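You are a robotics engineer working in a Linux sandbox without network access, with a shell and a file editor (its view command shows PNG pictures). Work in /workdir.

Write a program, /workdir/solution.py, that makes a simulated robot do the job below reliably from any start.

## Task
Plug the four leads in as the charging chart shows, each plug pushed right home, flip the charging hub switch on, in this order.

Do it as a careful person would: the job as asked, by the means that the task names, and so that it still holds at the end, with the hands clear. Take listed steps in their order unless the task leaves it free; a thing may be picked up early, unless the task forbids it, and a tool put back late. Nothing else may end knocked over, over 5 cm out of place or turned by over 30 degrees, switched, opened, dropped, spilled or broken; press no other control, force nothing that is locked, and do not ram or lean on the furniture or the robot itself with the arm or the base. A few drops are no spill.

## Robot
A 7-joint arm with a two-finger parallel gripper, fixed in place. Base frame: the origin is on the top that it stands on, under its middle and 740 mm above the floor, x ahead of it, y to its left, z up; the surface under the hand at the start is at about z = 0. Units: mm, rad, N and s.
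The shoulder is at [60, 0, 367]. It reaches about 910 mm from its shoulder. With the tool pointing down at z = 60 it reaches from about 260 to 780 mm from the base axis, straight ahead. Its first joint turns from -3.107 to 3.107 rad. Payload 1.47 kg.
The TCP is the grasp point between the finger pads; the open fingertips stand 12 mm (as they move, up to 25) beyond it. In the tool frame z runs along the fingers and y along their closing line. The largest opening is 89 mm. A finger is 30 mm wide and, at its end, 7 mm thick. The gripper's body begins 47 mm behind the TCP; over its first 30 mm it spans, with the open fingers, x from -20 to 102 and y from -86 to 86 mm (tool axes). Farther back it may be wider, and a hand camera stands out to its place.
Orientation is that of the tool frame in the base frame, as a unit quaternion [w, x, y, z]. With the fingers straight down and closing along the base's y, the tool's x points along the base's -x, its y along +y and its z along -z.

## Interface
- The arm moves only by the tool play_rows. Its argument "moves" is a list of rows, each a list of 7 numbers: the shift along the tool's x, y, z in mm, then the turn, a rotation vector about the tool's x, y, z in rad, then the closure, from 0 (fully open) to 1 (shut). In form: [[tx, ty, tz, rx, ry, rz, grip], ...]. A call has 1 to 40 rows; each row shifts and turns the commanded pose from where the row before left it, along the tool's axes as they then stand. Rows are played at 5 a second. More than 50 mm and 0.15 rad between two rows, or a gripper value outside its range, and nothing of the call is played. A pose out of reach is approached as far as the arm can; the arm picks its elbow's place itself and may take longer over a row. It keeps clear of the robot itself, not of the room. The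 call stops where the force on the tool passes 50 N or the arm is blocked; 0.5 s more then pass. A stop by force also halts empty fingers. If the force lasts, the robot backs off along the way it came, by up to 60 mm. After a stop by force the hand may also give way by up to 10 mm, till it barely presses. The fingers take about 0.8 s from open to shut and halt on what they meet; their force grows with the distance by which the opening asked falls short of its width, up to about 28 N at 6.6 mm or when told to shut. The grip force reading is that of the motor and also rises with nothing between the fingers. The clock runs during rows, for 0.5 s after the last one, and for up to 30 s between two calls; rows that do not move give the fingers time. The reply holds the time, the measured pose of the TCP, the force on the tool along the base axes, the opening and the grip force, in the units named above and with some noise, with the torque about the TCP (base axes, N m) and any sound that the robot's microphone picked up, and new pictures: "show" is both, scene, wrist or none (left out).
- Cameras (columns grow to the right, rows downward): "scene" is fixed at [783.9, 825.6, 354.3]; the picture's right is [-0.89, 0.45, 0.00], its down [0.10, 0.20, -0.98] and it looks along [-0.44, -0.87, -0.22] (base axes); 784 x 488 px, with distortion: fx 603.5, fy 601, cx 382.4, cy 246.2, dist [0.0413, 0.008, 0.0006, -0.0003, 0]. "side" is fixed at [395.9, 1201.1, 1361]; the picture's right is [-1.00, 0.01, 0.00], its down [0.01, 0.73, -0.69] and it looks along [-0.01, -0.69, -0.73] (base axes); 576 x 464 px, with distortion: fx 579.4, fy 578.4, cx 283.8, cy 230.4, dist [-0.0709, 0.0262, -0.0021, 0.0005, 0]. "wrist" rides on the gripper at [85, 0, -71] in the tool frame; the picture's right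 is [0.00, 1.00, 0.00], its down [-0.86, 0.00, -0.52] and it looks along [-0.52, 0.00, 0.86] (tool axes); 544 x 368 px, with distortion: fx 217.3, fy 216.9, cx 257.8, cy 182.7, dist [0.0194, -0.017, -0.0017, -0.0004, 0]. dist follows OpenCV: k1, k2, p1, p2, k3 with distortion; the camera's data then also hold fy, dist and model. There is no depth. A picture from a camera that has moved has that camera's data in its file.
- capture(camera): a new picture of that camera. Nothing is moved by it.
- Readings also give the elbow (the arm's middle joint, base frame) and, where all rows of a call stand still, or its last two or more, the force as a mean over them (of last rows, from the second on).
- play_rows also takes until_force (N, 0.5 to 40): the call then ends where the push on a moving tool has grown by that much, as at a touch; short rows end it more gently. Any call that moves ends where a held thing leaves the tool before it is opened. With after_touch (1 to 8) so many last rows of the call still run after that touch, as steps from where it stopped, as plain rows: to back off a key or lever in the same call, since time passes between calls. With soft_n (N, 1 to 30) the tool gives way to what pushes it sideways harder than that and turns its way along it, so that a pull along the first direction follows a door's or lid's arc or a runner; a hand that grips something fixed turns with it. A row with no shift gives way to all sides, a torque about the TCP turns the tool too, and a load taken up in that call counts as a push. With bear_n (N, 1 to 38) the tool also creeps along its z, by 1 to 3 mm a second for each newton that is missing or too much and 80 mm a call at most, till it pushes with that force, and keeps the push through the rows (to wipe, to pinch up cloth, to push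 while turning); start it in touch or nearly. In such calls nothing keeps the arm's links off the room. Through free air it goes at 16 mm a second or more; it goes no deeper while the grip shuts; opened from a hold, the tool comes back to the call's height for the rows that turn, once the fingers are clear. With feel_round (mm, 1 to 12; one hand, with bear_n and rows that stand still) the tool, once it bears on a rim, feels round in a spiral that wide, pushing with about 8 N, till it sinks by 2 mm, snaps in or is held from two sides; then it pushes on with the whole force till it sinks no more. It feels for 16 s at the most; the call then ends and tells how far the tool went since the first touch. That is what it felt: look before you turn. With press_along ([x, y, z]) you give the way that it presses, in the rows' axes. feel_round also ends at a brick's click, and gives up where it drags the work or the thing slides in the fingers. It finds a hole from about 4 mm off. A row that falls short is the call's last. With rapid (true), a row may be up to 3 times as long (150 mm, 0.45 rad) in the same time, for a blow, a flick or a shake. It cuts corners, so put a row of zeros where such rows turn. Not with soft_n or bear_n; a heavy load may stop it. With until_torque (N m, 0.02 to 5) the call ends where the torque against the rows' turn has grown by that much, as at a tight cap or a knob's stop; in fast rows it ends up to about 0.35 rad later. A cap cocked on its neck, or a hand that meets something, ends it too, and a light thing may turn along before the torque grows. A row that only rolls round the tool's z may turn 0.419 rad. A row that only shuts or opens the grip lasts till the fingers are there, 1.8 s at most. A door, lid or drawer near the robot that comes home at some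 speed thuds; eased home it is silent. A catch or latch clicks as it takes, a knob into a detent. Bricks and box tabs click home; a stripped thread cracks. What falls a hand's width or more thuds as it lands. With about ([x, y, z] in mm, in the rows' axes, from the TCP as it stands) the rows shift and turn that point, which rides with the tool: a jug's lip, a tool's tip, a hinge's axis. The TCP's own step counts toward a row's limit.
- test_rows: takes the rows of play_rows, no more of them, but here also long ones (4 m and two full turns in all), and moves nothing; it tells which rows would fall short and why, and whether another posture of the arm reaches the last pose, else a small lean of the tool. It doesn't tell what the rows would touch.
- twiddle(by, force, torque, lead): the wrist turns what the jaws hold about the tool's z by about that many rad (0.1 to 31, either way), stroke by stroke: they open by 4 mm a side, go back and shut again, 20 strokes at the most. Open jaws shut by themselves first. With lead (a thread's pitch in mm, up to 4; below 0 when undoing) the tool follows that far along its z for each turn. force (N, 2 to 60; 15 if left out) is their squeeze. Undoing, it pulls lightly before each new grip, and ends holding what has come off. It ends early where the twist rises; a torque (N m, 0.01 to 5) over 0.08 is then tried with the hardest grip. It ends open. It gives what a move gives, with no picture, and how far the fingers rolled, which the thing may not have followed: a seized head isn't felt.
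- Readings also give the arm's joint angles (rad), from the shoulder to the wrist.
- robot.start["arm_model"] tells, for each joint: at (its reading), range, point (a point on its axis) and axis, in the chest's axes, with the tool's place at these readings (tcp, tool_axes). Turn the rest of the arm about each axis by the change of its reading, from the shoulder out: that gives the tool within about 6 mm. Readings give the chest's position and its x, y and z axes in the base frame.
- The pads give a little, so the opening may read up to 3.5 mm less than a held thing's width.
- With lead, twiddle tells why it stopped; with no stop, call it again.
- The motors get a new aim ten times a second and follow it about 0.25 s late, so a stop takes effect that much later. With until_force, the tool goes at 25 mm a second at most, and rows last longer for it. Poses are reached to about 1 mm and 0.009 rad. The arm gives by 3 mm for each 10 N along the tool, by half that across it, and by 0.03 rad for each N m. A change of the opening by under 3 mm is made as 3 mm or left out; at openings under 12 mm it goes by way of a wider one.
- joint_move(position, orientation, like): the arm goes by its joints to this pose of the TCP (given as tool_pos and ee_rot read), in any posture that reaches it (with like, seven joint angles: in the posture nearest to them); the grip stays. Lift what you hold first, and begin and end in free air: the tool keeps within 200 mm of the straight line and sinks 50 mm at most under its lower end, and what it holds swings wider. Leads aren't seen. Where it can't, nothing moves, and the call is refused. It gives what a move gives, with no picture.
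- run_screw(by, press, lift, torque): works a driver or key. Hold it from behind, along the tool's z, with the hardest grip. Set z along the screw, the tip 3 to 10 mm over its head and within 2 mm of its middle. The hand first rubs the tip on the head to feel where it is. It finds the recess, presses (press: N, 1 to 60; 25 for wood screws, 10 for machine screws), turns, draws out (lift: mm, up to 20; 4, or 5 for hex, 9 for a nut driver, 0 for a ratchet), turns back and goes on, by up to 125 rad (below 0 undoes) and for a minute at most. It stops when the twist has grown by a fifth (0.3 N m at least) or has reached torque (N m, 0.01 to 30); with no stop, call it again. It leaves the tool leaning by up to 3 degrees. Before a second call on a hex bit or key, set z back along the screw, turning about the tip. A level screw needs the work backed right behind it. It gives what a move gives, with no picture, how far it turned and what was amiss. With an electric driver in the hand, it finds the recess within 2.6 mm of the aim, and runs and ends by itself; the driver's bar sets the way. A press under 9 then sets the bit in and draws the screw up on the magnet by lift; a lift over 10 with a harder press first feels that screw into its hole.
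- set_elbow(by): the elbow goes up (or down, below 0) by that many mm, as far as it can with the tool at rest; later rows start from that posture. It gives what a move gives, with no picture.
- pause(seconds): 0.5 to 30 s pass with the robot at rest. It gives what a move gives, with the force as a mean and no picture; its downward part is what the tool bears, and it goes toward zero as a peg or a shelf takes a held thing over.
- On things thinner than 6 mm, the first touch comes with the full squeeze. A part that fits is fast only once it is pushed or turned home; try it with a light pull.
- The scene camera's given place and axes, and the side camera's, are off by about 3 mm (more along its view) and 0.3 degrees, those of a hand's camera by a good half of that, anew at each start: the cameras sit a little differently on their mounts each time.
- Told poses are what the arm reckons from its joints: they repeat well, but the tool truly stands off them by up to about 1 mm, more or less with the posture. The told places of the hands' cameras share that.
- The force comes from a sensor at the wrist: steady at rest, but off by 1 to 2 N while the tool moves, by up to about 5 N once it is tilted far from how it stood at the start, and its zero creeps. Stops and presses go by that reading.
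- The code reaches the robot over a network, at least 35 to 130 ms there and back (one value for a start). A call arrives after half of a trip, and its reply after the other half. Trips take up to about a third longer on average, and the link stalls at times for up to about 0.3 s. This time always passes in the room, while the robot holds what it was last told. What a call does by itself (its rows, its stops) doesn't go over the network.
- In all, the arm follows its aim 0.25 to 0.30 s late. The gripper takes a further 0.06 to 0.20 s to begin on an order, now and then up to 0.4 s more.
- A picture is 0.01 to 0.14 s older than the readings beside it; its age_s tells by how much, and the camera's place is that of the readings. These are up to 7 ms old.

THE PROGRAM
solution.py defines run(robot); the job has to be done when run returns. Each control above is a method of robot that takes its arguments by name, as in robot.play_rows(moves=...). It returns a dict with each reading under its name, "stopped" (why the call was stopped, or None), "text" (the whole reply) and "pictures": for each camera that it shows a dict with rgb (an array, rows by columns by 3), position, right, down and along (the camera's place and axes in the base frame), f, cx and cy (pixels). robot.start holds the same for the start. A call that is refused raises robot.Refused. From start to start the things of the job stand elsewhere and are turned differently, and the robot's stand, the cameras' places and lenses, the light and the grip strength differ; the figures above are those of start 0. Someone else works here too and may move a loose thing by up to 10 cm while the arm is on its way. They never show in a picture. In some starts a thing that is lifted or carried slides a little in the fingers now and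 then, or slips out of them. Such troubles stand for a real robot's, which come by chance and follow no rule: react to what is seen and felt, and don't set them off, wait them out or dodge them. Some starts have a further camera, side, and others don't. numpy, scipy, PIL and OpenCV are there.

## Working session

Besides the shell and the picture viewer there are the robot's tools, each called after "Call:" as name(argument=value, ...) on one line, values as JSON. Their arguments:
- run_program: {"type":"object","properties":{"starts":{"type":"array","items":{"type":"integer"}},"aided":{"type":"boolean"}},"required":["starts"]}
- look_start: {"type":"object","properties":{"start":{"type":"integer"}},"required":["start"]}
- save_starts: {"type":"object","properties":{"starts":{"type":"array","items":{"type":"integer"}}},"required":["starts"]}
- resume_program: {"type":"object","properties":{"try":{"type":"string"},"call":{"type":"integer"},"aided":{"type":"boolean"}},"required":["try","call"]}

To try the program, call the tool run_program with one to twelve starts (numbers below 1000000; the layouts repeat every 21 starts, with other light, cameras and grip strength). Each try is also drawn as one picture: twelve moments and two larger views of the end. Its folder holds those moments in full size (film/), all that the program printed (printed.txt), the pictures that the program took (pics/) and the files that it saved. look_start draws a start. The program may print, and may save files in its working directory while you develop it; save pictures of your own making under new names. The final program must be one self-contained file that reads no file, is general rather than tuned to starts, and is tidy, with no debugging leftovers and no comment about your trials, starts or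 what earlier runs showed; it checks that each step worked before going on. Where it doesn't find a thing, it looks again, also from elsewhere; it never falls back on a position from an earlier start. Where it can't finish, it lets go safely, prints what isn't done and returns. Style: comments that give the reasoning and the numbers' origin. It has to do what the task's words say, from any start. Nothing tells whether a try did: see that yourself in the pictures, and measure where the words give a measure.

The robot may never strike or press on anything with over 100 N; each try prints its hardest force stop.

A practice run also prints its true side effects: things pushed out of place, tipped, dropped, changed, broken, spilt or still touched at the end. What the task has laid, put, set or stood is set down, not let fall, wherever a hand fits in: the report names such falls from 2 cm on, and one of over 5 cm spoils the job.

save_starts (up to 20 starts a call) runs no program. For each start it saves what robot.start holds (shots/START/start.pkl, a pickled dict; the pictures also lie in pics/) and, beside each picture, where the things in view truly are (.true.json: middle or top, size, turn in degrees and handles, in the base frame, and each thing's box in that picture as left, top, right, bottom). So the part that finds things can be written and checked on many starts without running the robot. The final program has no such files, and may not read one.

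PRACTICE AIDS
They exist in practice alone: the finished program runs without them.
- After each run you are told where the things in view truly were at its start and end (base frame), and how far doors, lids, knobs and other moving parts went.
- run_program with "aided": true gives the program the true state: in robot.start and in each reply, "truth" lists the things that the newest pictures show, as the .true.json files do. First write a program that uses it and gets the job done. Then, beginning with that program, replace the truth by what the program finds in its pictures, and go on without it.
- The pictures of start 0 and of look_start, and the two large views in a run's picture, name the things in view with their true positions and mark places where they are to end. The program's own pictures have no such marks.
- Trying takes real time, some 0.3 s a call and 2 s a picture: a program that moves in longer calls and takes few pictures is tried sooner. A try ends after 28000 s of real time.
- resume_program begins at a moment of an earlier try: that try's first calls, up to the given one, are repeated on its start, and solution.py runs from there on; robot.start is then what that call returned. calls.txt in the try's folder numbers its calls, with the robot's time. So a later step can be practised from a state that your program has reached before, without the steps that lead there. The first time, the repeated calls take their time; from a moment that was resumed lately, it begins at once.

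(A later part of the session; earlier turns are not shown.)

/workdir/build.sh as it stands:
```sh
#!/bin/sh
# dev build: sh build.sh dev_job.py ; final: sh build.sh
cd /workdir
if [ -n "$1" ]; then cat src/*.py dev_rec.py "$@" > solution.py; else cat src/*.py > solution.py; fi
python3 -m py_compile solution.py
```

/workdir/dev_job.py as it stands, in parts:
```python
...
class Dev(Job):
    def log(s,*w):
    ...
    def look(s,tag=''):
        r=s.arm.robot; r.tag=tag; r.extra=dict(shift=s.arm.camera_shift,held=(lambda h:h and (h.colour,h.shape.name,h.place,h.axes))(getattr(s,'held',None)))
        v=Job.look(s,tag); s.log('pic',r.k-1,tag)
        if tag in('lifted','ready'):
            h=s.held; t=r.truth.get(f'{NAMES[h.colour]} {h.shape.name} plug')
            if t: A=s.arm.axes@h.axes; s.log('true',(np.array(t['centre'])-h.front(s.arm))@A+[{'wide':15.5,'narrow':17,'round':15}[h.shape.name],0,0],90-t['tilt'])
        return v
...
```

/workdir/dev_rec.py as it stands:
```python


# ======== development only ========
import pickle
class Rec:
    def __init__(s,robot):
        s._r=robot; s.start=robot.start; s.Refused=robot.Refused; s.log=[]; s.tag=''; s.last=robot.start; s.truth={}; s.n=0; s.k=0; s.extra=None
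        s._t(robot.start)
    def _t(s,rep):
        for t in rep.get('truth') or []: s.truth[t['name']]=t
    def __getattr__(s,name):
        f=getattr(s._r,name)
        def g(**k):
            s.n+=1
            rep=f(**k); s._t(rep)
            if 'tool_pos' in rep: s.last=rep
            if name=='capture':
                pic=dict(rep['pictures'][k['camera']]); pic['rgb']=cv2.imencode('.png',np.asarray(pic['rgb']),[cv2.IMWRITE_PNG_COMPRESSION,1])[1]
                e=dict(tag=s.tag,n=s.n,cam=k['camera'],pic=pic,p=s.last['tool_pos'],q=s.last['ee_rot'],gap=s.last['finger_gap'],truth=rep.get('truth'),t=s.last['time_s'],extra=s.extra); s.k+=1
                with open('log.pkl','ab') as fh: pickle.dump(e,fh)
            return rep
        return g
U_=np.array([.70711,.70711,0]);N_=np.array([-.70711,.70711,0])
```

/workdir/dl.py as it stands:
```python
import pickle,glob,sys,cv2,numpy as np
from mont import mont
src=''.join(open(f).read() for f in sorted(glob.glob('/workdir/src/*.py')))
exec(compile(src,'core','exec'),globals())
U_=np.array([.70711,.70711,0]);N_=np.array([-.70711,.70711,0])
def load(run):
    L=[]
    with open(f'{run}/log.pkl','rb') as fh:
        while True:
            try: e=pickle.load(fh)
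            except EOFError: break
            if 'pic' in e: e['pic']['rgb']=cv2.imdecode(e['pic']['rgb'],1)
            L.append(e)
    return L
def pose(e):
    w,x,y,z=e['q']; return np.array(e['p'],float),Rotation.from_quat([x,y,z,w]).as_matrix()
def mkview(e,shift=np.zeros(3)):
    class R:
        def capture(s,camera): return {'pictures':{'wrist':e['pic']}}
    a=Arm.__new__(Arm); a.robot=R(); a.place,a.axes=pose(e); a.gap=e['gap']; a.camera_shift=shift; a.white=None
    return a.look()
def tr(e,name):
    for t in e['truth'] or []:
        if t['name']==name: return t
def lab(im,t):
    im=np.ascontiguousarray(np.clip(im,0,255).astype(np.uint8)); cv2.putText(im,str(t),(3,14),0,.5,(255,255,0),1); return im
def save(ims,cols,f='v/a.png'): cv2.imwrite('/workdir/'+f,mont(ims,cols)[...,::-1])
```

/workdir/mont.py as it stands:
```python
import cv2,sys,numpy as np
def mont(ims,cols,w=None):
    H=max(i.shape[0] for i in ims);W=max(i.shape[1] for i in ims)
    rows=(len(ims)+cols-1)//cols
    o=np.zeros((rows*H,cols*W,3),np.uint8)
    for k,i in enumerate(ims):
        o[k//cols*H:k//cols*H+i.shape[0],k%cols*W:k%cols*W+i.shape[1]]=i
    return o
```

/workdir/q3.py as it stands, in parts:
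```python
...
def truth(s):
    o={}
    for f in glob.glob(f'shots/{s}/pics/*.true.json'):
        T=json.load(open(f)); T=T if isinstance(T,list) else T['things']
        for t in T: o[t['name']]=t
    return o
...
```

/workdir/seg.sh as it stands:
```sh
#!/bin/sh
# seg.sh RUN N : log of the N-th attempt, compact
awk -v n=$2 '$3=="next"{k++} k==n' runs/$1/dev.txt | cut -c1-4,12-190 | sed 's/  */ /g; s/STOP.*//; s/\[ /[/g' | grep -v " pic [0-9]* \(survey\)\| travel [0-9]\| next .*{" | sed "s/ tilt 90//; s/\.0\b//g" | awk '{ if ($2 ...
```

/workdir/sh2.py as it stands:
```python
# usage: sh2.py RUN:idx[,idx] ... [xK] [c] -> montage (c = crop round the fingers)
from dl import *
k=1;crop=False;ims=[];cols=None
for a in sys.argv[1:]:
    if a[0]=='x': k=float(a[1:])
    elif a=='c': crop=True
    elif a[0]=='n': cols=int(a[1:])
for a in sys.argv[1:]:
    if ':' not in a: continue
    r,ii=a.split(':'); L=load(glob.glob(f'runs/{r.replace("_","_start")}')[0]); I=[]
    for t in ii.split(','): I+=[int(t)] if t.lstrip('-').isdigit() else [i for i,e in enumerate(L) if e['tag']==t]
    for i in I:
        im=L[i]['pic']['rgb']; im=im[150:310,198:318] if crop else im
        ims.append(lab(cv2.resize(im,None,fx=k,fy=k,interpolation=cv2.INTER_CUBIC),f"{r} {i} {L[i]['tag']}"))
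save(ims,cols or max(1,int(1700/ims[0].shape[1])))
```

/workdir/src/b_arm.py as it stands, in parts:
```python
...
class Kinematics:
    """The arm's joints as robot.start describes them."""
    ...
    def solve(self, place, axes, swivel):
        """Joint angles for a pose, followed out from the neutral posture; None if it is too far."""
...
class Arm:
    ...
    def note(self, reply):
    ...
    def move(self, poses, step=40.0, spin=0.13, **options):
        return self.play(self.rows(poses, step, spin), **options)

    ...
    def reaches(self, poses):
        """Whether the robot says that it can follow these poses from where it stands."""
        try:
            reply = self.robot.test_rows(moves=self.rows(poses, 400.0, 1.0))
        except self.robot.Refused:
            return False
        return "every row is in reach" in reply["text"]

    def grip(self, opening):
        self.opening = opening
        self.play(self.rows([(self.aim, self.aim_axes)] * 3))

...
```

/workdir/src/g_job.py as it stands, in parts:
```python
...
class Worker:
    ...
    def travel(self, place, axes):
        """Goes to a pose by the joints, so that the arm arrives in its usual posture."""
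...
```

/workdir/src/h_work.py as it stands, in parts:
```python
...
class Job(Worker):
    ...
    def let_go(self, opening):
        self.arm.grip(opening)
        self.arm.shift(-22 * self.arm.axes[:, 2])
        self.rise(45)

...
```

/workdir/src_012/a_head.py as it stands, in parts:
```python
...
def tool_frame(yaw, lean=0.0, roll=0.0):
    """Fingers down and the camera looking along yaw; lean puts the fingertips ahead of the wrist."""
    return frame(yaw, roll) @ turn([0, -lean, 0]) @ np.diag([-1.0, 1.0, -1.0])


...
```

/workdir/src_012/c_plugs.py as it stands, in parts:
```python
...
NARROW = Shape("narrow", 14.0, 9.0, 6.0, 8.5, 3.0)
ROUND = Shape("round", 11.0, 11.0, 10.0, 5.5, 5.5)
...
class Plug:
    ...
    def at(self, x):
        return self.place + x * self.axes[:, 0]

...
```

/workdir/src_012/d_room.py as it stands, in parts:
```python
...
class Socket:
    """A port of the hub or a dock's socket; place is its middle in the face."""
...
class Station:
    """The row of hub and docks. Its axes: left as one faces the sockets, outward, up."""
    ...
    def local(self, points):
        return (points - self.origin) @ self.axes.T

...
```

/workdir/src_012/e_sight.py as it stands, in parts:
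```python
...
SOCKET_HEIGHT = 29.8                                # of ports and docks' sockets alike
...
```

```bash
cd /workdir; sh seg.sh 015_start16 1 | cut -c1-600; sh seg.sh 015_start16 2 | cut -c1-600; sh seg.sh 015_start20 3 | cut -c1-600; sh seg.sh 015_start20 12 | cut -c1-600;  sh seg.sh 015_start5 8 | cut -c1-1700; sh seg.sh 015_start6 1 | cut -c1-500; sh seg.sh 015_start6 8 | cut -c1-500; python3 sh2.py 015_16:6,7,8,9 015_20:-2,-3 n3
```

```text
#6 | top <teal round [178. 22.] yaw -137 mis 0.03 | err [0.6 -1.2 -0.5] z [0, 11]> | litter [0 0] | lay out 9.8 11 0 | touch [0.13 0.21 -0.29] [0.3 -0.3 1.2] | gap 0 | TROUBLE the fingers caught nothing 
#8 | top <teal round [181. 21.] yaw -141 mis 0.03 | err [1.1 -0.8 -0.3] z [0, 11]> | litter [0 0] | lay out 24.8 11 0 | touch [0.5 0.38 -0.5] [0.5 -0.3 1.6] | gap 0 | TROUBLE the fingers caught nothing 
#16 | top <red narrow [-85. 75.] yaw 7 mis 0.03 | err [-1.5 -0.4 -0.3] z [0, 9]> | litter [0.18 0.18] #17 | hover <red narrow [-85. 76.] yaw 8 mis 0.01 | err [-2.3 -0. -0.3] z [0, 9]> | lay out 0.18381596 14 21 | touch [-0.53 0.04 -0.55] [-0.4 -0.8 1.1] | gap 14 | lay down [87.8 36.4 0] 0.52 0 #18 
#59 | TROUBLE the plug is not where it was seen 
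#40 | top <red narrow [-82. 215.] yaw 27 mis 0.01 | err [-0.3 -0.7 -0.4] z [0, 9]> | litter [0 0] #41 | hover <red narrow [-83. 215.] yaw 27 mis 0.01 | err [-1. -0.8 -0.4] z [0, 9]> | route -72.1 -0 10 [0 0 0] | touch [0.68 0.21 -0.65] [0.4 -0.3 0.8] | gap 14 #42 | true [0.29 0.16 -0.8] 0 | slide [-2 -2] 14 | route -72.16 -0 10 [0 0 0] #43 | true [-0.19 0.27 -1.71] 0 | slide [-3 -3] 14 | seen [0.75 0 -1.75] | try 0 0 30.44 33.6[-0.07,-0.07,-0.7] 32.7[-1.5,0.2,-6.7] 31.2[1.8,2.8,-11.9] 30.2[-3.2,7.4,14.2] 29.2[3.6,7.2,-13] 27.5[5.1,9,-14.3] 26.9[2,12.2,-3.5] 26.8[0.5,15.4,3.6] 26.7[-0,18.2,2.8] 26.6[-0.3,20.3,0.7] | behind -0 0.06 #44 51.7[-0.07,0.5,-0.5] 51.7[-0.06,3.32,0.1] 51.4[1.2,7,-0.7] 51.1[0.2,8.8,-0.4] 51[2.1,12.6,-0.7] 50.7[2.1,16,-0.9] 50.6[1.4,18.6,-1.5] 50.4[0.7,21,-1.6] 50.1[0.1,23.5,-2.5] 50[0.2,26.2,-3] 49.3[2.4,29.3,-4.5] 48.9[-0.5,31.2,-6.1] 48.3[-0.5,33.2,-9.3] 47.7[-0,35.1,-10.4] 46.8[2.1,38.1,-12.7] 45.9[-1,39.3,-14.3] 45.2[-0.8,41.7,-15.1] 44.9[0.1,43.6,-14.3] 44.7[-0.6,46.6,-9.9] | finish face False | refused [217.9 -14 133.1] [-2.2 0.81 2.06 3.06 -1 1.15 -1.53] [-1.21 0.35 1.54 2.67 -0.51 1.02 -1.66] it found no way there; nothing moved #45 | check face 11.49 0.28 0.02 | refused [271.1 46.7 150] [-2.19 0.82 2.09 3.06 -0.98 0.87 -1.5] [-2.66 0.55 2.64 3.11 -0.61 0.86 -1.8] it found no way there; nothing moved #46 | check face 11.1 -1.15 0.02 #47 | check face 11.39 -2.02 0.03 | refused [223.4 15.8 102.5] [-1.9 0.72 1.81 3.06 -1.21 1 -1.26] [-1.87 0.92 2.08 2.94 -0.94 1.06 -1.3] it found no way there; nothing moved | behind -0.25 0.06 #48 35.3[0.28,0.42,-0.3] | finish face False | refused [217.9 -14 133.1] [-2.2 0.81 2.06 3.06 -1 1.15 -1.53] [-2.15 0.4
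#6 | top <teal round [102. 15.] yaw -154 mis 0.03 | err [0.4 -0.9 -0.5] z [0, 11]> | litter [0 0] | lay out 20.36456 4 58.01 | touch [-0.11 0.5 -0.49] [0.2 -0.1 0.6] | gap 2.4 #7 
#25 | top <teal wide [249. 52.] yaw -148 mis 0.03 | err [0.4 0. 0.1] z [0, 10]> | litter [0 0] | TROUBLE the hand does not fit at the plug 
```

View /workdir/v/a.png

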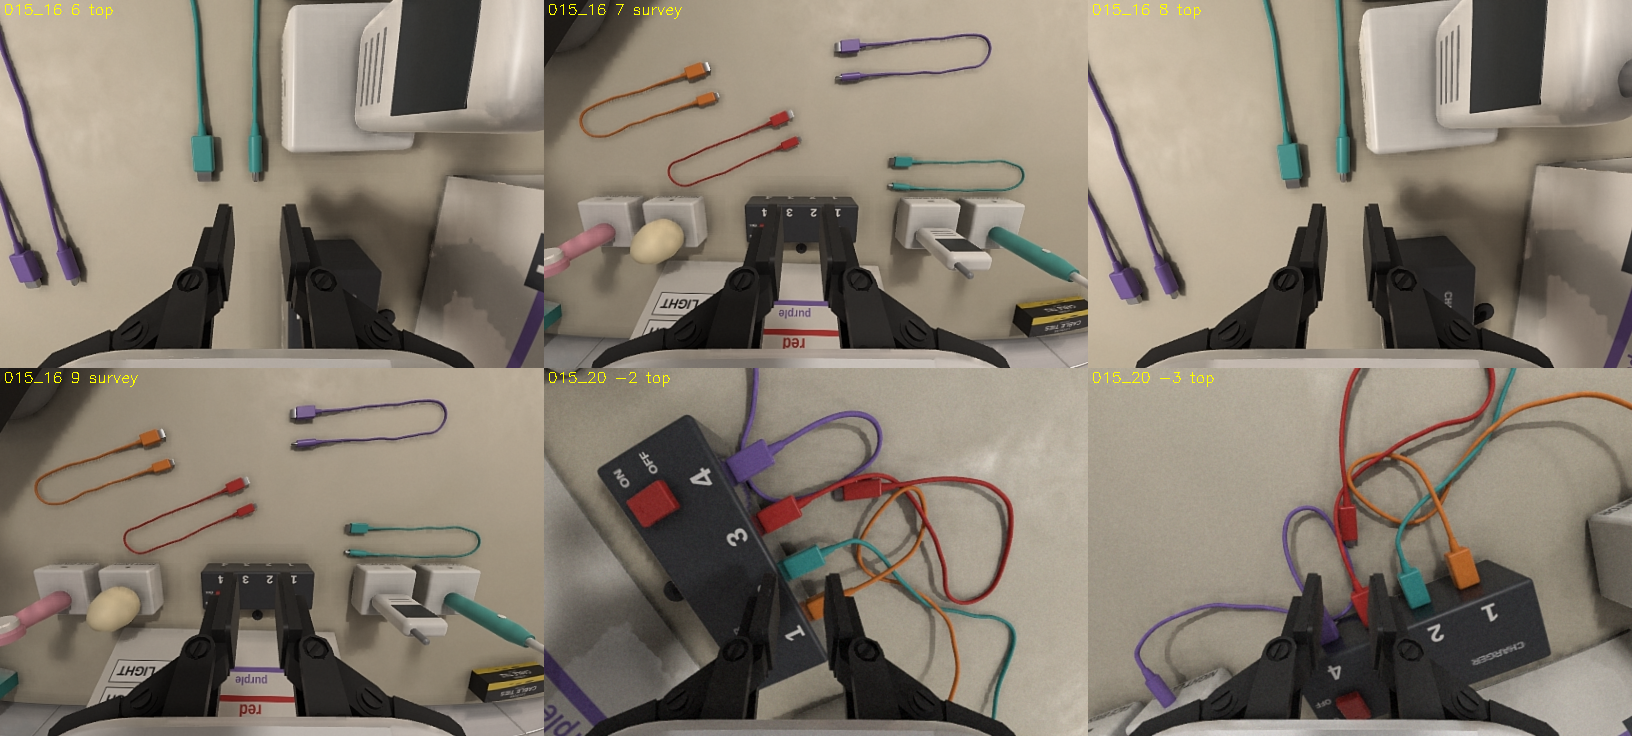

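```bash
cd /workdir; cat > x3.py <<'E'

def run(robot):
    r=Rec(robot); j=Dev(r); a=j.arm; j.look('x'); sw=np.array(r.truth['charging hub switch']['centre'],float); sw[2]=0; T=j.station=Station(sw+60*U_+46*N_,-np.pi/4)
    T.docks=[Socket(n,sh,T.at(l,0,SOCKET_HEIGHT)) for n,sh,l in (('baby',NARROW,224.5),('tooth',ROUND,335),('face',NARROW,-335),('night',ROUND,-225))]
    a.grip(14); J=lambda:' '.join('%.2f'%x for x in a.joints)
    for lean,var in ((.15,0),(.11,0),(.11,1),(.11,2)):
      try:
        j.travel(T.at(-82,200,80),tool_frame(T.yaw+1.26,lean)); ax=tool_frame(T.yaw,lean); P=lambda o,u=30,l=-335:(T.at(l,o,u)-18*ax[:,2],ax)
        j.log('lean',lean,var,[a.reaches([P(o,55),P(o),P(10)]) for o in (37,33,30,28)])
        o=next((o for o in (37,33,30,28) if a.reaches([P(o,55),P(o),P(10)])),28)
        if var==1: j.travel(*P(45,60,-250)); j.log('stage',J())
        a.move([P(o,55)]); j.log('over',J(),a.force,a.stopped)
        if var==2: j.log(r.set_elbow(by=-60)['text'][:80].replace('\n',' ')); a.note(r.last); j.log('elbow',J())
        a.move([P(o)]); j.log('ready',J(),a.force); F=[]
        for k in range(6):
            a.move([P(o-(o-22)*(k+1)/6)],step=2); F.append(a.force[2])
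        j.log('in',J(),np.array(F),T.local(a.place))
        j.let_go(14); j.log('back',J())
      except Trouble as t: j.log('T',t)
E
sh build.sh dev_job.py x3.py; grep " station " runs/015_start5/dev.txt | cut -c12-200; awk '$1>=34 && $1<=50' runs/015_start6/calls.txt | awk '{print $4}' | uniq -c | tr '\n' ' '; sed -n 15,26p runs/015_start6/dev.txt | cut -c1-140
```

```text
 station 315.22 [58.8 -0.2 29.8] [-61.1 -0.7 29.8] [-336.3 -1.7 29.8] [223.7 0.4 29.8] [333.8 0.8 29.8] [-336.3 -1.7 29.8] [-224.4 -1.3 29.8] ['narrow', 'round', 'narrow', 'round']
      4 test_rows       1 capture       5 play_rows       1 joint_move       1 capture       1 joint_move       1 capture       1 joint_move       2 play_rows   20   27.8 pic 6 top
  20   27.8 top <teal round [102.  15.] yaw -154 mis 0.03 | err [ 0.4 -0.9 -0.5] tilt 90 z [0.0, 11.0]>
  20   27.8 litter [0.0 0.0]
  20   27.8 lay out 20.36456 4.0 58.01
  20   27.8 travel 0 2
  26   39.7 touch [-0.11 0.5 -0.49] [0.2 -0.1 0.6] STOP 6: the force on the tool 
  28   42.0 gap 2.4
  38   44.6 pic 7 laid
  43   53.6 travel 0 1
  45   55.6 pic 8 survey
  45   55.6 next tooth {'port1': 41, 'baby': 20, 'port2': 13, 'tooth': -8, 'port3': 13, 'face': -7, 'port4': 22, 'night': 2}
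  45   55.6 travel 0 1
```

Call:
run_program(starts=[5,20], aided=true)

```text
start 5: the program ran to its end; ended at 83 s after 78 calls; force stops 0; side effects: none; picture: runs/016_start5/film.png
truly, at the start (base frame, mm): teal lead middle [535.0, 504.0, 2.0]; teal wide plug middle [489.0, 385.0, 5.0], turned 165.0 degrees; teal round plug middle [530.0, 372.0, 6.0], turned 169.0 degrees; orange lead middle [335.0, 253.0, 7.0]; orange wide plug middle [449.0, 320.0, 5.0], turned -82.0 degrees; orange narrow plug middle [454.0, 276.0, 5.0], turned -82.0 degrees; purple lead middle [457.0, 522.0, 2.0]; purple wide plug middle [366.0, 429.0, 5.0], turned 135.0 degrees; purple round plug middle [396.0, 410.0, 6.0], turned 148.0 degrees; red lead middle [277.0, 182.0, 2.0]; red wide plug middle [357.0, 285.0, 5.0], turned -47.0 degrees; red narrow plug middle [386.0, 252.0, 5.0], turned -47.0 degrees; charging hub switch middle [487.0, 136.0, 56.0], turned to -0.0 degrees (shut 0.0, open 20.0); charging chart middle [723.0, 130.0, 133.0], turned -136.0 degrees
truly, at the end (base frame, mm): teal lead middle [535.0, 504.0, 2.0]; teal wide plug middle [489.0, 385.0, 5.0], turned 165.0 degrees; teal round plug middle [530.0, 372.0, 6.0], turned 169.0 degrees; orange lead middle [335.0, 253.0, 7.0]; orange wide plug middle [449.0, 320.0, 5.0], turned -82.0 degrees; orange narrow plug middle [454.0, 276.0, 5.0], turned -82.0 degrees; purple lead middle [457.0, 522.0, 2.0]; purple wide plug middle [366.0, 429.0, 5.0], turned 135.0 degrees; purple round plug middle [396.0, 410.0, 6.0], turned 148.0 degrees; red lead middle [277.0, 182.0, 2.0]; red wide plug middle [357.0, 285.0, 5.0], turned -47.0 degrees; red narrow plug middle [386.0, 252.0, 5.0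], turned -47.0 degrees; charging hub switch middle [487.0, 136.0, 56.0], turned to -0.0 degrees (shut 0.0, open 20.0); charging chart middle [723.0, 130.0, 133.0], turned -136.0 degrees
truly, parts that move: charging hub switch turns from 0 (shut) to 20 (open) degrees: -0 at the start, -0 to -0 on the way, -0 at the end

start 20: the program ran to its end; ended at 77 s after 89 calls; force stops 0; side effects: none; picture: runs/016_start20/film.png
truly, at the start (base frame, mm): teal lead middle [550.0, 387.0, 2.0]; teal wide plug middle [506.0, 265.0, 5.0], turned 170.0 degrees; teal round plug middle [549.0, 257.0, 6.0], turned 170.0 degrees; orange lead middle [191.0, 167.0, 3.0]; orange wide plug middle [261.0, 276.0, 5.0], turned -42.0 degrees; orange narrow plug middle [292.0, 246.0, 5.0], turned -46.0 degrees; purple lead middle [420.0, 406.0, 2.0]; purple wide plug middle [322.0, 321.0, 5.0], turned 141.0 degrees; purple round plug middle [356.0, 293.0, 6.0], turned 141.0 degrees; red lead middle [255.0, 136.0, 3.0]; red wide plug middle [380.0, 178.0, 5.0], turned -75.0 degrees; red narrow plug middle [382.0, 134.0, 5.0], turned -82.0 degrees; charging hub switch middle [487.0, 65.0, 56.0], turned to -0.0 degrees (shut 0.0, open 20.0); charging chart middle [660.0, -23.0, 133.0], turned -135.0 degrees
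truly, at the end (base frame, mm): teal lead middle [550.0, 387.0, 2.0]; teal wide plug middle [506.0, 265.0, 5.0], turned 170.0 degrees; teal round plug middle [549.0, 257.0, 6.0], turned 170.0 degrees; orange lead middle [191.0, 167.0, 3.0]; orange wide plug middle [261.0, 276.0, 5.0], turned -42.0 degrees; orange narrow plug middle [292.0, 246.0, 5.0], turned -46.0 degrees; purple lead middle [420.0, 406.0, 2.0]; purple wide plug middle [322.0, 321.0, 5.0], turned 141.0 degrees; purple round plug middle [356.0, 293.0, 6.0], turned 141.0 degrees; red lead middle [255.0, 136.0, 3.0]; red wide plug middle [380.0, 178.0, 5.0], turned -75.0 degrees; red narrow plug middle [382.0, 134.0, 5.0], turned -82.0 degrees; charging hub switch middle [487.0, 65.0, 56.0], turned to -0.0 degrees (shut 0.0, open 20.0); charging chart middle [660.0, -23.0, 133.0], turned -135.0 degrees; brush head box middle [284.0, -440.0, 55.0], turned -147.0 degrees
truly, parts that move: charging hub switch turns from 0 (shut) to 20 (open) degrees: -0 at the start, -0 to -0 on the way, -0 at the end
```

```bash
cd /workdir; for s in 5 20; do grep -v " travel \| pic " runs/016_start$s/dev.txt | cut -c12-170; done
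```

```text
 lean 0.15 0 [True, True, True, True]
 over -0.86 0.00 0.57 3.04 -2.00 0.08 -0.65 [0.3 0.2 -0.3] None
 ready -0.86 0.22 0.59 2.97 -2.23 0.25 -0.41 [0.1 0.0 0.1]
 in -0.86 0.23 0.54 2.95 -2.20 0.23 -0.50 [0.2 0.1 0.1 -0.1 0.0 0.3] [-334.8 24.9 48.0]
 back -0.02 -0.13 0.33 2.97 -0.39 0.24 -1.67
 lean 0.11 0 [True, True, True, True]
 over -0.87 0.01 0.52 3.05 -1.95 0.05 -0.77 [0.2 0.1 0.0] None
 ready -0.92 0.24 0.59 2.96 -2.19 0.22 -0.52 [0.1 0.2 0.1]
 in -0.92 0.24 0.54 2.94 -2.16 0.20 -0.60 [0.0 0.1 0.3 0.0 0.0 0.0] [-335.0 24.4 48.1]
 back 0.05 -0.12 0.24 2.96 -0.29 0.25 -1.77
 lean 0.11 1 [True, True, True, True]
 refused [286.9 67.4 77.9] [-1.48 0.69 1.42 2.93 -1.6 0.75 -0.92] [-0.41 0.73 1.15 2.52 -1.42 0.68 -1.71] it found no way there; nothing moved
 stage -0.94 0.09 1.01 2.96 -1.23 0.17 -1.07
 over -0.94 0.01 0.58 3.05 -1.91 0.05 -0.80 [-0.1 -0.1 -0.3] None
 ready -1.00 0.24 0.65 2.97 -2.14 0.23 -0.58 [0.1 -0.3 0.1]
 in -1.00 0.25 0.61 2.94 -2.12 0.21 -0.65 [-0.1 0.1 0.1 -0.1 -0.1 -0.2] [-334.9 24.3 48.3]
 back 0.37 -0.12 -0.12 2.96 -0.45 0.27 -1.67
 lean 0.11 2 [True, True, True, True]
 over -0.87 0.01 0.52 3.06 -1.88 0.06 -0.83 [0.1 0.1 -0.1] None
 time_s: 71.1 tool_pos: [230.7, 1.5, 72.7] ee_rot: [0.049, 0.382, 0.922, -0.024] 
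 elbow -0.69 0.01 0.35 3.05 -1.88 0.06 -0.82
 ready -0.70 0.22 0.41 2.94 -2.26 0.17 -0.41 [0.0 0.1 0.0]
 in -0.68 0.23 0.34 2.92 -2.19 0.15 -0.53 [0.0 0.2 0.0 0.2 0.1 0.1] [-334.6 24.1 48.1]
 back 0.13 -0.12 0.16 2.97 -0.33 0.25 -1.75
 lean 0.15 0 [False, False, False, True]
 over -1.31 0.09 0.58 2.96 -2.16 0.07 -0.93 [0.6 -0.2 -0.5] None
 ready -1.33 0.27 0.60 2.91 -2.31 0.21 -0.80 [-0.1 0.2 0.1]
 in -1.32 0.27 0.58 2.90 -2.29 0.21 -0.83 [0.0 0.1 -0.1 -0.1 -0.4 -0.3] [-334.6 24.7 48.0]
 back 1.15 0.32 -1.24 2.62 -2.54 -0.35 0.17
 lean 0.11 0 [False, False, True, True]
 over -1.35 0.07 0.57 2.98 -1.98 0.05 -1.15 [0.2 0.3 -0.1] None
 ready -1.36 0.27 0.60 2.91 -2.20 0.19 -0.94 [-0.1 0.0 0.1]
 in -1.34 0.28 0.56 2.89 -2.15 0.18 -1.00 [-0.1 0.0 -0.1 -0.1 0.0 -0.2] [-335.2 23.3 48.1]
 back -0.08 -0.20 0.04 3.06 -0.32 0.21 -2.09
 lean 0.11 1 [False, False, True, True]
 refused [286.9 -3.6 77.9] [-1.87 0.69 1.43 2.98 -1.67 0.71 -1.22] [-0.73 0.7 1.23 2.69 -1.51 0.64 -1.8] it found no way there; nothing moved
 stage -1.10 0.07 0.80 2.98 -1.46 0.10 -1.21
 over -1.32 0.09 0.55 2.97 -2.02 0.05 -1.11 [0.3 -0.3 0.0] None
 ready -1.43 0.29 0.65 2.92 -2.20 0.21 -0.96 [0.5 0.2 -0.5]
 in -1.40 0.29 0.61 2.90 -2.13 0.20 -1.03 [-0.3 -0.2 -0.5 -0.2 -0.3 -0.3] [-334.8 24.4 47.7]
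 back -0.07 -0.20 0.03 3.06 -0.33 0.21 -2.07
 lean 0.11 2 [False, False, True, True]
 over -1.36 0.09 0.57 2.98 -2.04 0.05 -1.10 [0.2 0.0 -0.1] None
 time_s: 67.4 tool_pos: [236.5, -73.9, 73.3] ee_rot: [0.053, 0.384, 0.922, -0.019
 elbow -0.32 0.11 -0.35 2.90 -2.31 -0.04 -0.72
 ready -0.63 0.25 0.04 2.82 -2.55 0.05 -0.40 [0.4 -0.3 0.2]
 in -0.62 0.26 0.01 2.80 -2.55 0.04 -0.43 [0.2 -0.1 0.0 -0.3 -0.4 -0.3] [-335.3 24.2 48.0]
 back 1.17 0.41 -1.35 2.65 -2.29 -0.45 -0.15
```

```bash
cd /workdir; for n in 7 8 9 10 12 27 28 29 30; do sh seg.sh 015_start16 $n | cut -c1-420; done; python3 - <<'E'
from dl import *
L=load('runs/015_start16'); print([(i,e['tag']) for i,e in enumerate(L) if e['tag'] in('top','laid')][-14:])
E
```

```text
#28 | top <orange narrow [-158. 169.] yaw 63 mis 0.03 | err [0.2 -0.2 -0.3] z [0, 9]> | litter [0 0] | lay out 3.141593 14 21 | touch [-0.45 -0.35 -0.65] [-0.1 -0.2 0] | gap 14 | lay down [70 -0.1 0] -0.12 0 #29 
#31 | top <orange narrow [-89. 167.] yaw 62 mis 0.03 | err [-0.1 -0.2 -0.2] z [0, 9]> | litter [0 0] | lay out 3.14 14 21 | touch [-0.39 0.42 -0.37] [-0.1 0.1 0.1] | gap 14 | lay down [64.7 26.7 0] 0.02 0 #32 
#34 | top <orange narrow [-25. 193.] yaw 66 mis 0.04 | err [0.1 -0.2 -0.2] z [0, 9]> | litter [0.07 0.07] | lay out 0.07 14 21 | touch [0.16 -0.47 -0.4] [-0.4 -0.4 1] | gap 14 | lay down [17.2 -41.6 0] -0.46 0 #35 
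#37 | top <orange wide [-170. 212.] yaw 62 mis 0.03 | err [0.6 -0.2 0.3] z [0, 10]> | litter [0.03 0.03] | lay out 3.1732216 17 21 | refused [258 58.5 85.9] [-1.75 0.68 1.52 3.02 -1.47 0.69 0.12] [-1.1 0.7 1.47 2.74 -1.11 1.04 -2.88] it found no way there; nothing moved | travel fell short None | refused [258 58.5 85.9] [-1.75 0.68 1.52 3.02 -1.47 0.69 0.12] [-1.14 0.73 1.74 2.57 -0.86 1.26 -2.97] it found no way the
#41 | top <orange narrow [-8. 148.] yaw 54 mis 0.04 | err [0.9 -0.4 -0.2] z [0, 9]> | litter [0.13 0.13] | lay out 0.13 14 21 | touch [0.34 0.06 -0.62] [-0.2 0 0] | gap 14 | lay down [0.1 45 0] 0.41 0 #42 
| refused [301.6 65.3 98] [-1.81 0.68 1.44 3.01 -1.98 0.5 1.16] [-1.29 0.64 1.58 2.02 -0.38 1.3 -1.88] it found no way there; nothing moved #76 | top <orange wide [-104. 169.] yaw -158 mis 0.09 | err [0.4 -0.9 0.3] z [0, 10]> | litter [125.9 125.9] | lay out 16.95 4 88.05 | touch [-0.01 0.23 -0.52] [0.4 -0.4 0.2] | gap 2.8 | draw out | lay down [87.7 -36.5 0] 0 0 #77 
#79 | top <orange wide [80. 90.] yaw -133 mis 0.04 | err [31.7 -0.4 -4.7] z [0, 20]> | litter [0.04 0.04] #80 | hover <orange wide [77. 91.] yaw -135 mis 0.09 | err [35. -0.7 -4.7] z [0, 20]> | lay out 0.04 17 21 | touch [-0.12 0.26 -0.75] [0 -0.3 -0.1] | gap 10 | lay down [-78.5 32.7 0] -0.08 0.7 #81 
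#83 | top <orange wide [2. 119.] yaw -130 mis 0.14 | err [15.7 -0.2 -15. ] tilt 88 z [0, 18]> | litter [0 0] | lay out 3.82 10 21 | touch [0.61 0.22 -0.62] [-0.1 -0.5 0.6] | gap 10 | lay down [-35.3 35.4 0] -0.26 0.7 #84 
#86 | top <orange wide [-32. 150.] yaw -144 mis 0.14 | err [10.9 -0.2 -14.8] z [0, 17]> | litter [0 0] | lay out 5.16 10 21 | touch [0.38 0.52 -0.55] [0 -0.9 0.7] | gap 10 | lay down [-19.1 46.2 0] -0.32 0.7 #87 #88 
[(56, 'top'), (58, 'top'), (59, 'laid'), (61, 'top'), (62, 'laid'), (64, 'top'), (76, 'top'), (77, 'laid'), (79, 'top'), (81, 'laid'), (83, 'top'), (84, 'laid'), (86, 'top'), (87, 'laid')]
```

```bash
cd /workdir; python3 sh2.py 015_16:76,79,81,83,86,88 n3; python3 - <<'E'
from q3 import *
np.set_printoptions(precision=2)
K=Kinematics(pickle.load(open('shots/16/start.pkl','rb')))
import dl
for r in (270,330,400,500,600,650):
  for flip in (0,1):
    N0=np.array([-1.3, 0.6, 1.4, 2.45, -1.0, 0.8, -1.5]) if not flip else np.array([-1.1, 0.7, 1.2, 2.1, 2.0, -0.8, 1.6])
    K.solve.__func__.__globals__['NEUTRAL']=N0
    o=[]
    for sw in (0.2,.7,1.2):
        j=K.solve(np.array([r,0,60.]),tool_frame(-.8,.15),sw); o.append(None if j is None else j)
    print(r,flip,*o)
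E
```

```text
270 0 [-1.23  0.24  0.93  2.95 -1.89  0.27 -0.79] [-1.76  0.69  1.3   3.   -1.88  0.73 -1.02] [-1.95  1.15  1.28  3.04 -1.97  1.17 -1.19]
270 1 [-0.26  0.28  0.7   3.08  1.01 -0.38  3.37] [-0.8   0.71  1.15  2.99  1.28 -0.8   2.94] [-1.01  1.18  1.22  2.94  1.24 -1.25  2.74]
330 0 [-0.95  0.3   0.72  2.8  -1.64  0.27 -0.98] [-1.54  0.72  1.23  2.82 -1.74  0.74 -1.07] [-1.72  1.2   1.31  2.85 -1.86  1.19 -1.18]
330 1 [-0.17  0.37  0.56  2.76  1.57 -0.33  2.72] [-0.79  0.76  1.11  2.75  1.45 -0.79  2.64] [-1.01  1.23  1.26  2.72  1.34 -1.25  2.52]
400 0 [-0.71  0.38  0.56  2.63 -1.35  0.29 -1.22] [-1.32  0.77  1.14  2.61 -1.61  0.75 -1.16] [-1.52  1.24  1.31  2.63 -1.78  1.2  -1.21]
400 1 [-0.12  0.52  0.41  2.36  2.14 -0.39  1.98] [-0.71  0.82  1.03  2.45  1.63 -0.8   2.34] [-0.94  1.27  1.27  2.44  1.42 -1.25  2.31]
500 0 [-0.48  0.51  0.41  2.34 -0.98  0.35 -1.53] [-1.05  0.85  1.01  2.29 -1.43  0.77 -1.31] [-1.27  1.28  1.29  2.29 -1.68  1.21 -1.31]
500 1 [-0.09  0.74  0.3   1.86  2.51 -0.56  1.46] [-0.54  0.95  0.9   1.96  1.87 -0.85  1.93] [-0.77  1.33  1.25  1.98  1.53 -1.25  2.01]
600 0 [-0.31  0.68  0.32  1.99 -0.7   0.47 -1.79] [-0.8   0.95  0.9   1.93 -1.26  0.82 -1.5 ] [-1.02  1.33  1.26  1.92 -1.6   1.21 -1.45]
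600 1 [-0.05  1.04  0.23  1.26  2.7  -0.81  1.16] [-0.33  1.16  0.77  1.33  2.09 -0.98  1.51] [-0.51  1.42  1.21  1.37  1.64 -1.26  1.64]
650 0 [-0.24  0.79  0.28  1.78 -0.59  0.56 -1.89] [-0.68  1.02  0.85  1.72 -1.18  0.86 -1.6 ] [-0.89  1.36  1.24  1.71 -1.56  1.22 -1.54]
650 1 [ 0.    1.34  0.2   0.68  2.78 -1.05  1.01] [-0.15  1.38  0.71  0.75  2.23 -1.14  1.21] [-0.26  1.52  1.19  0.8   1.73 -1.3   1.33]
```

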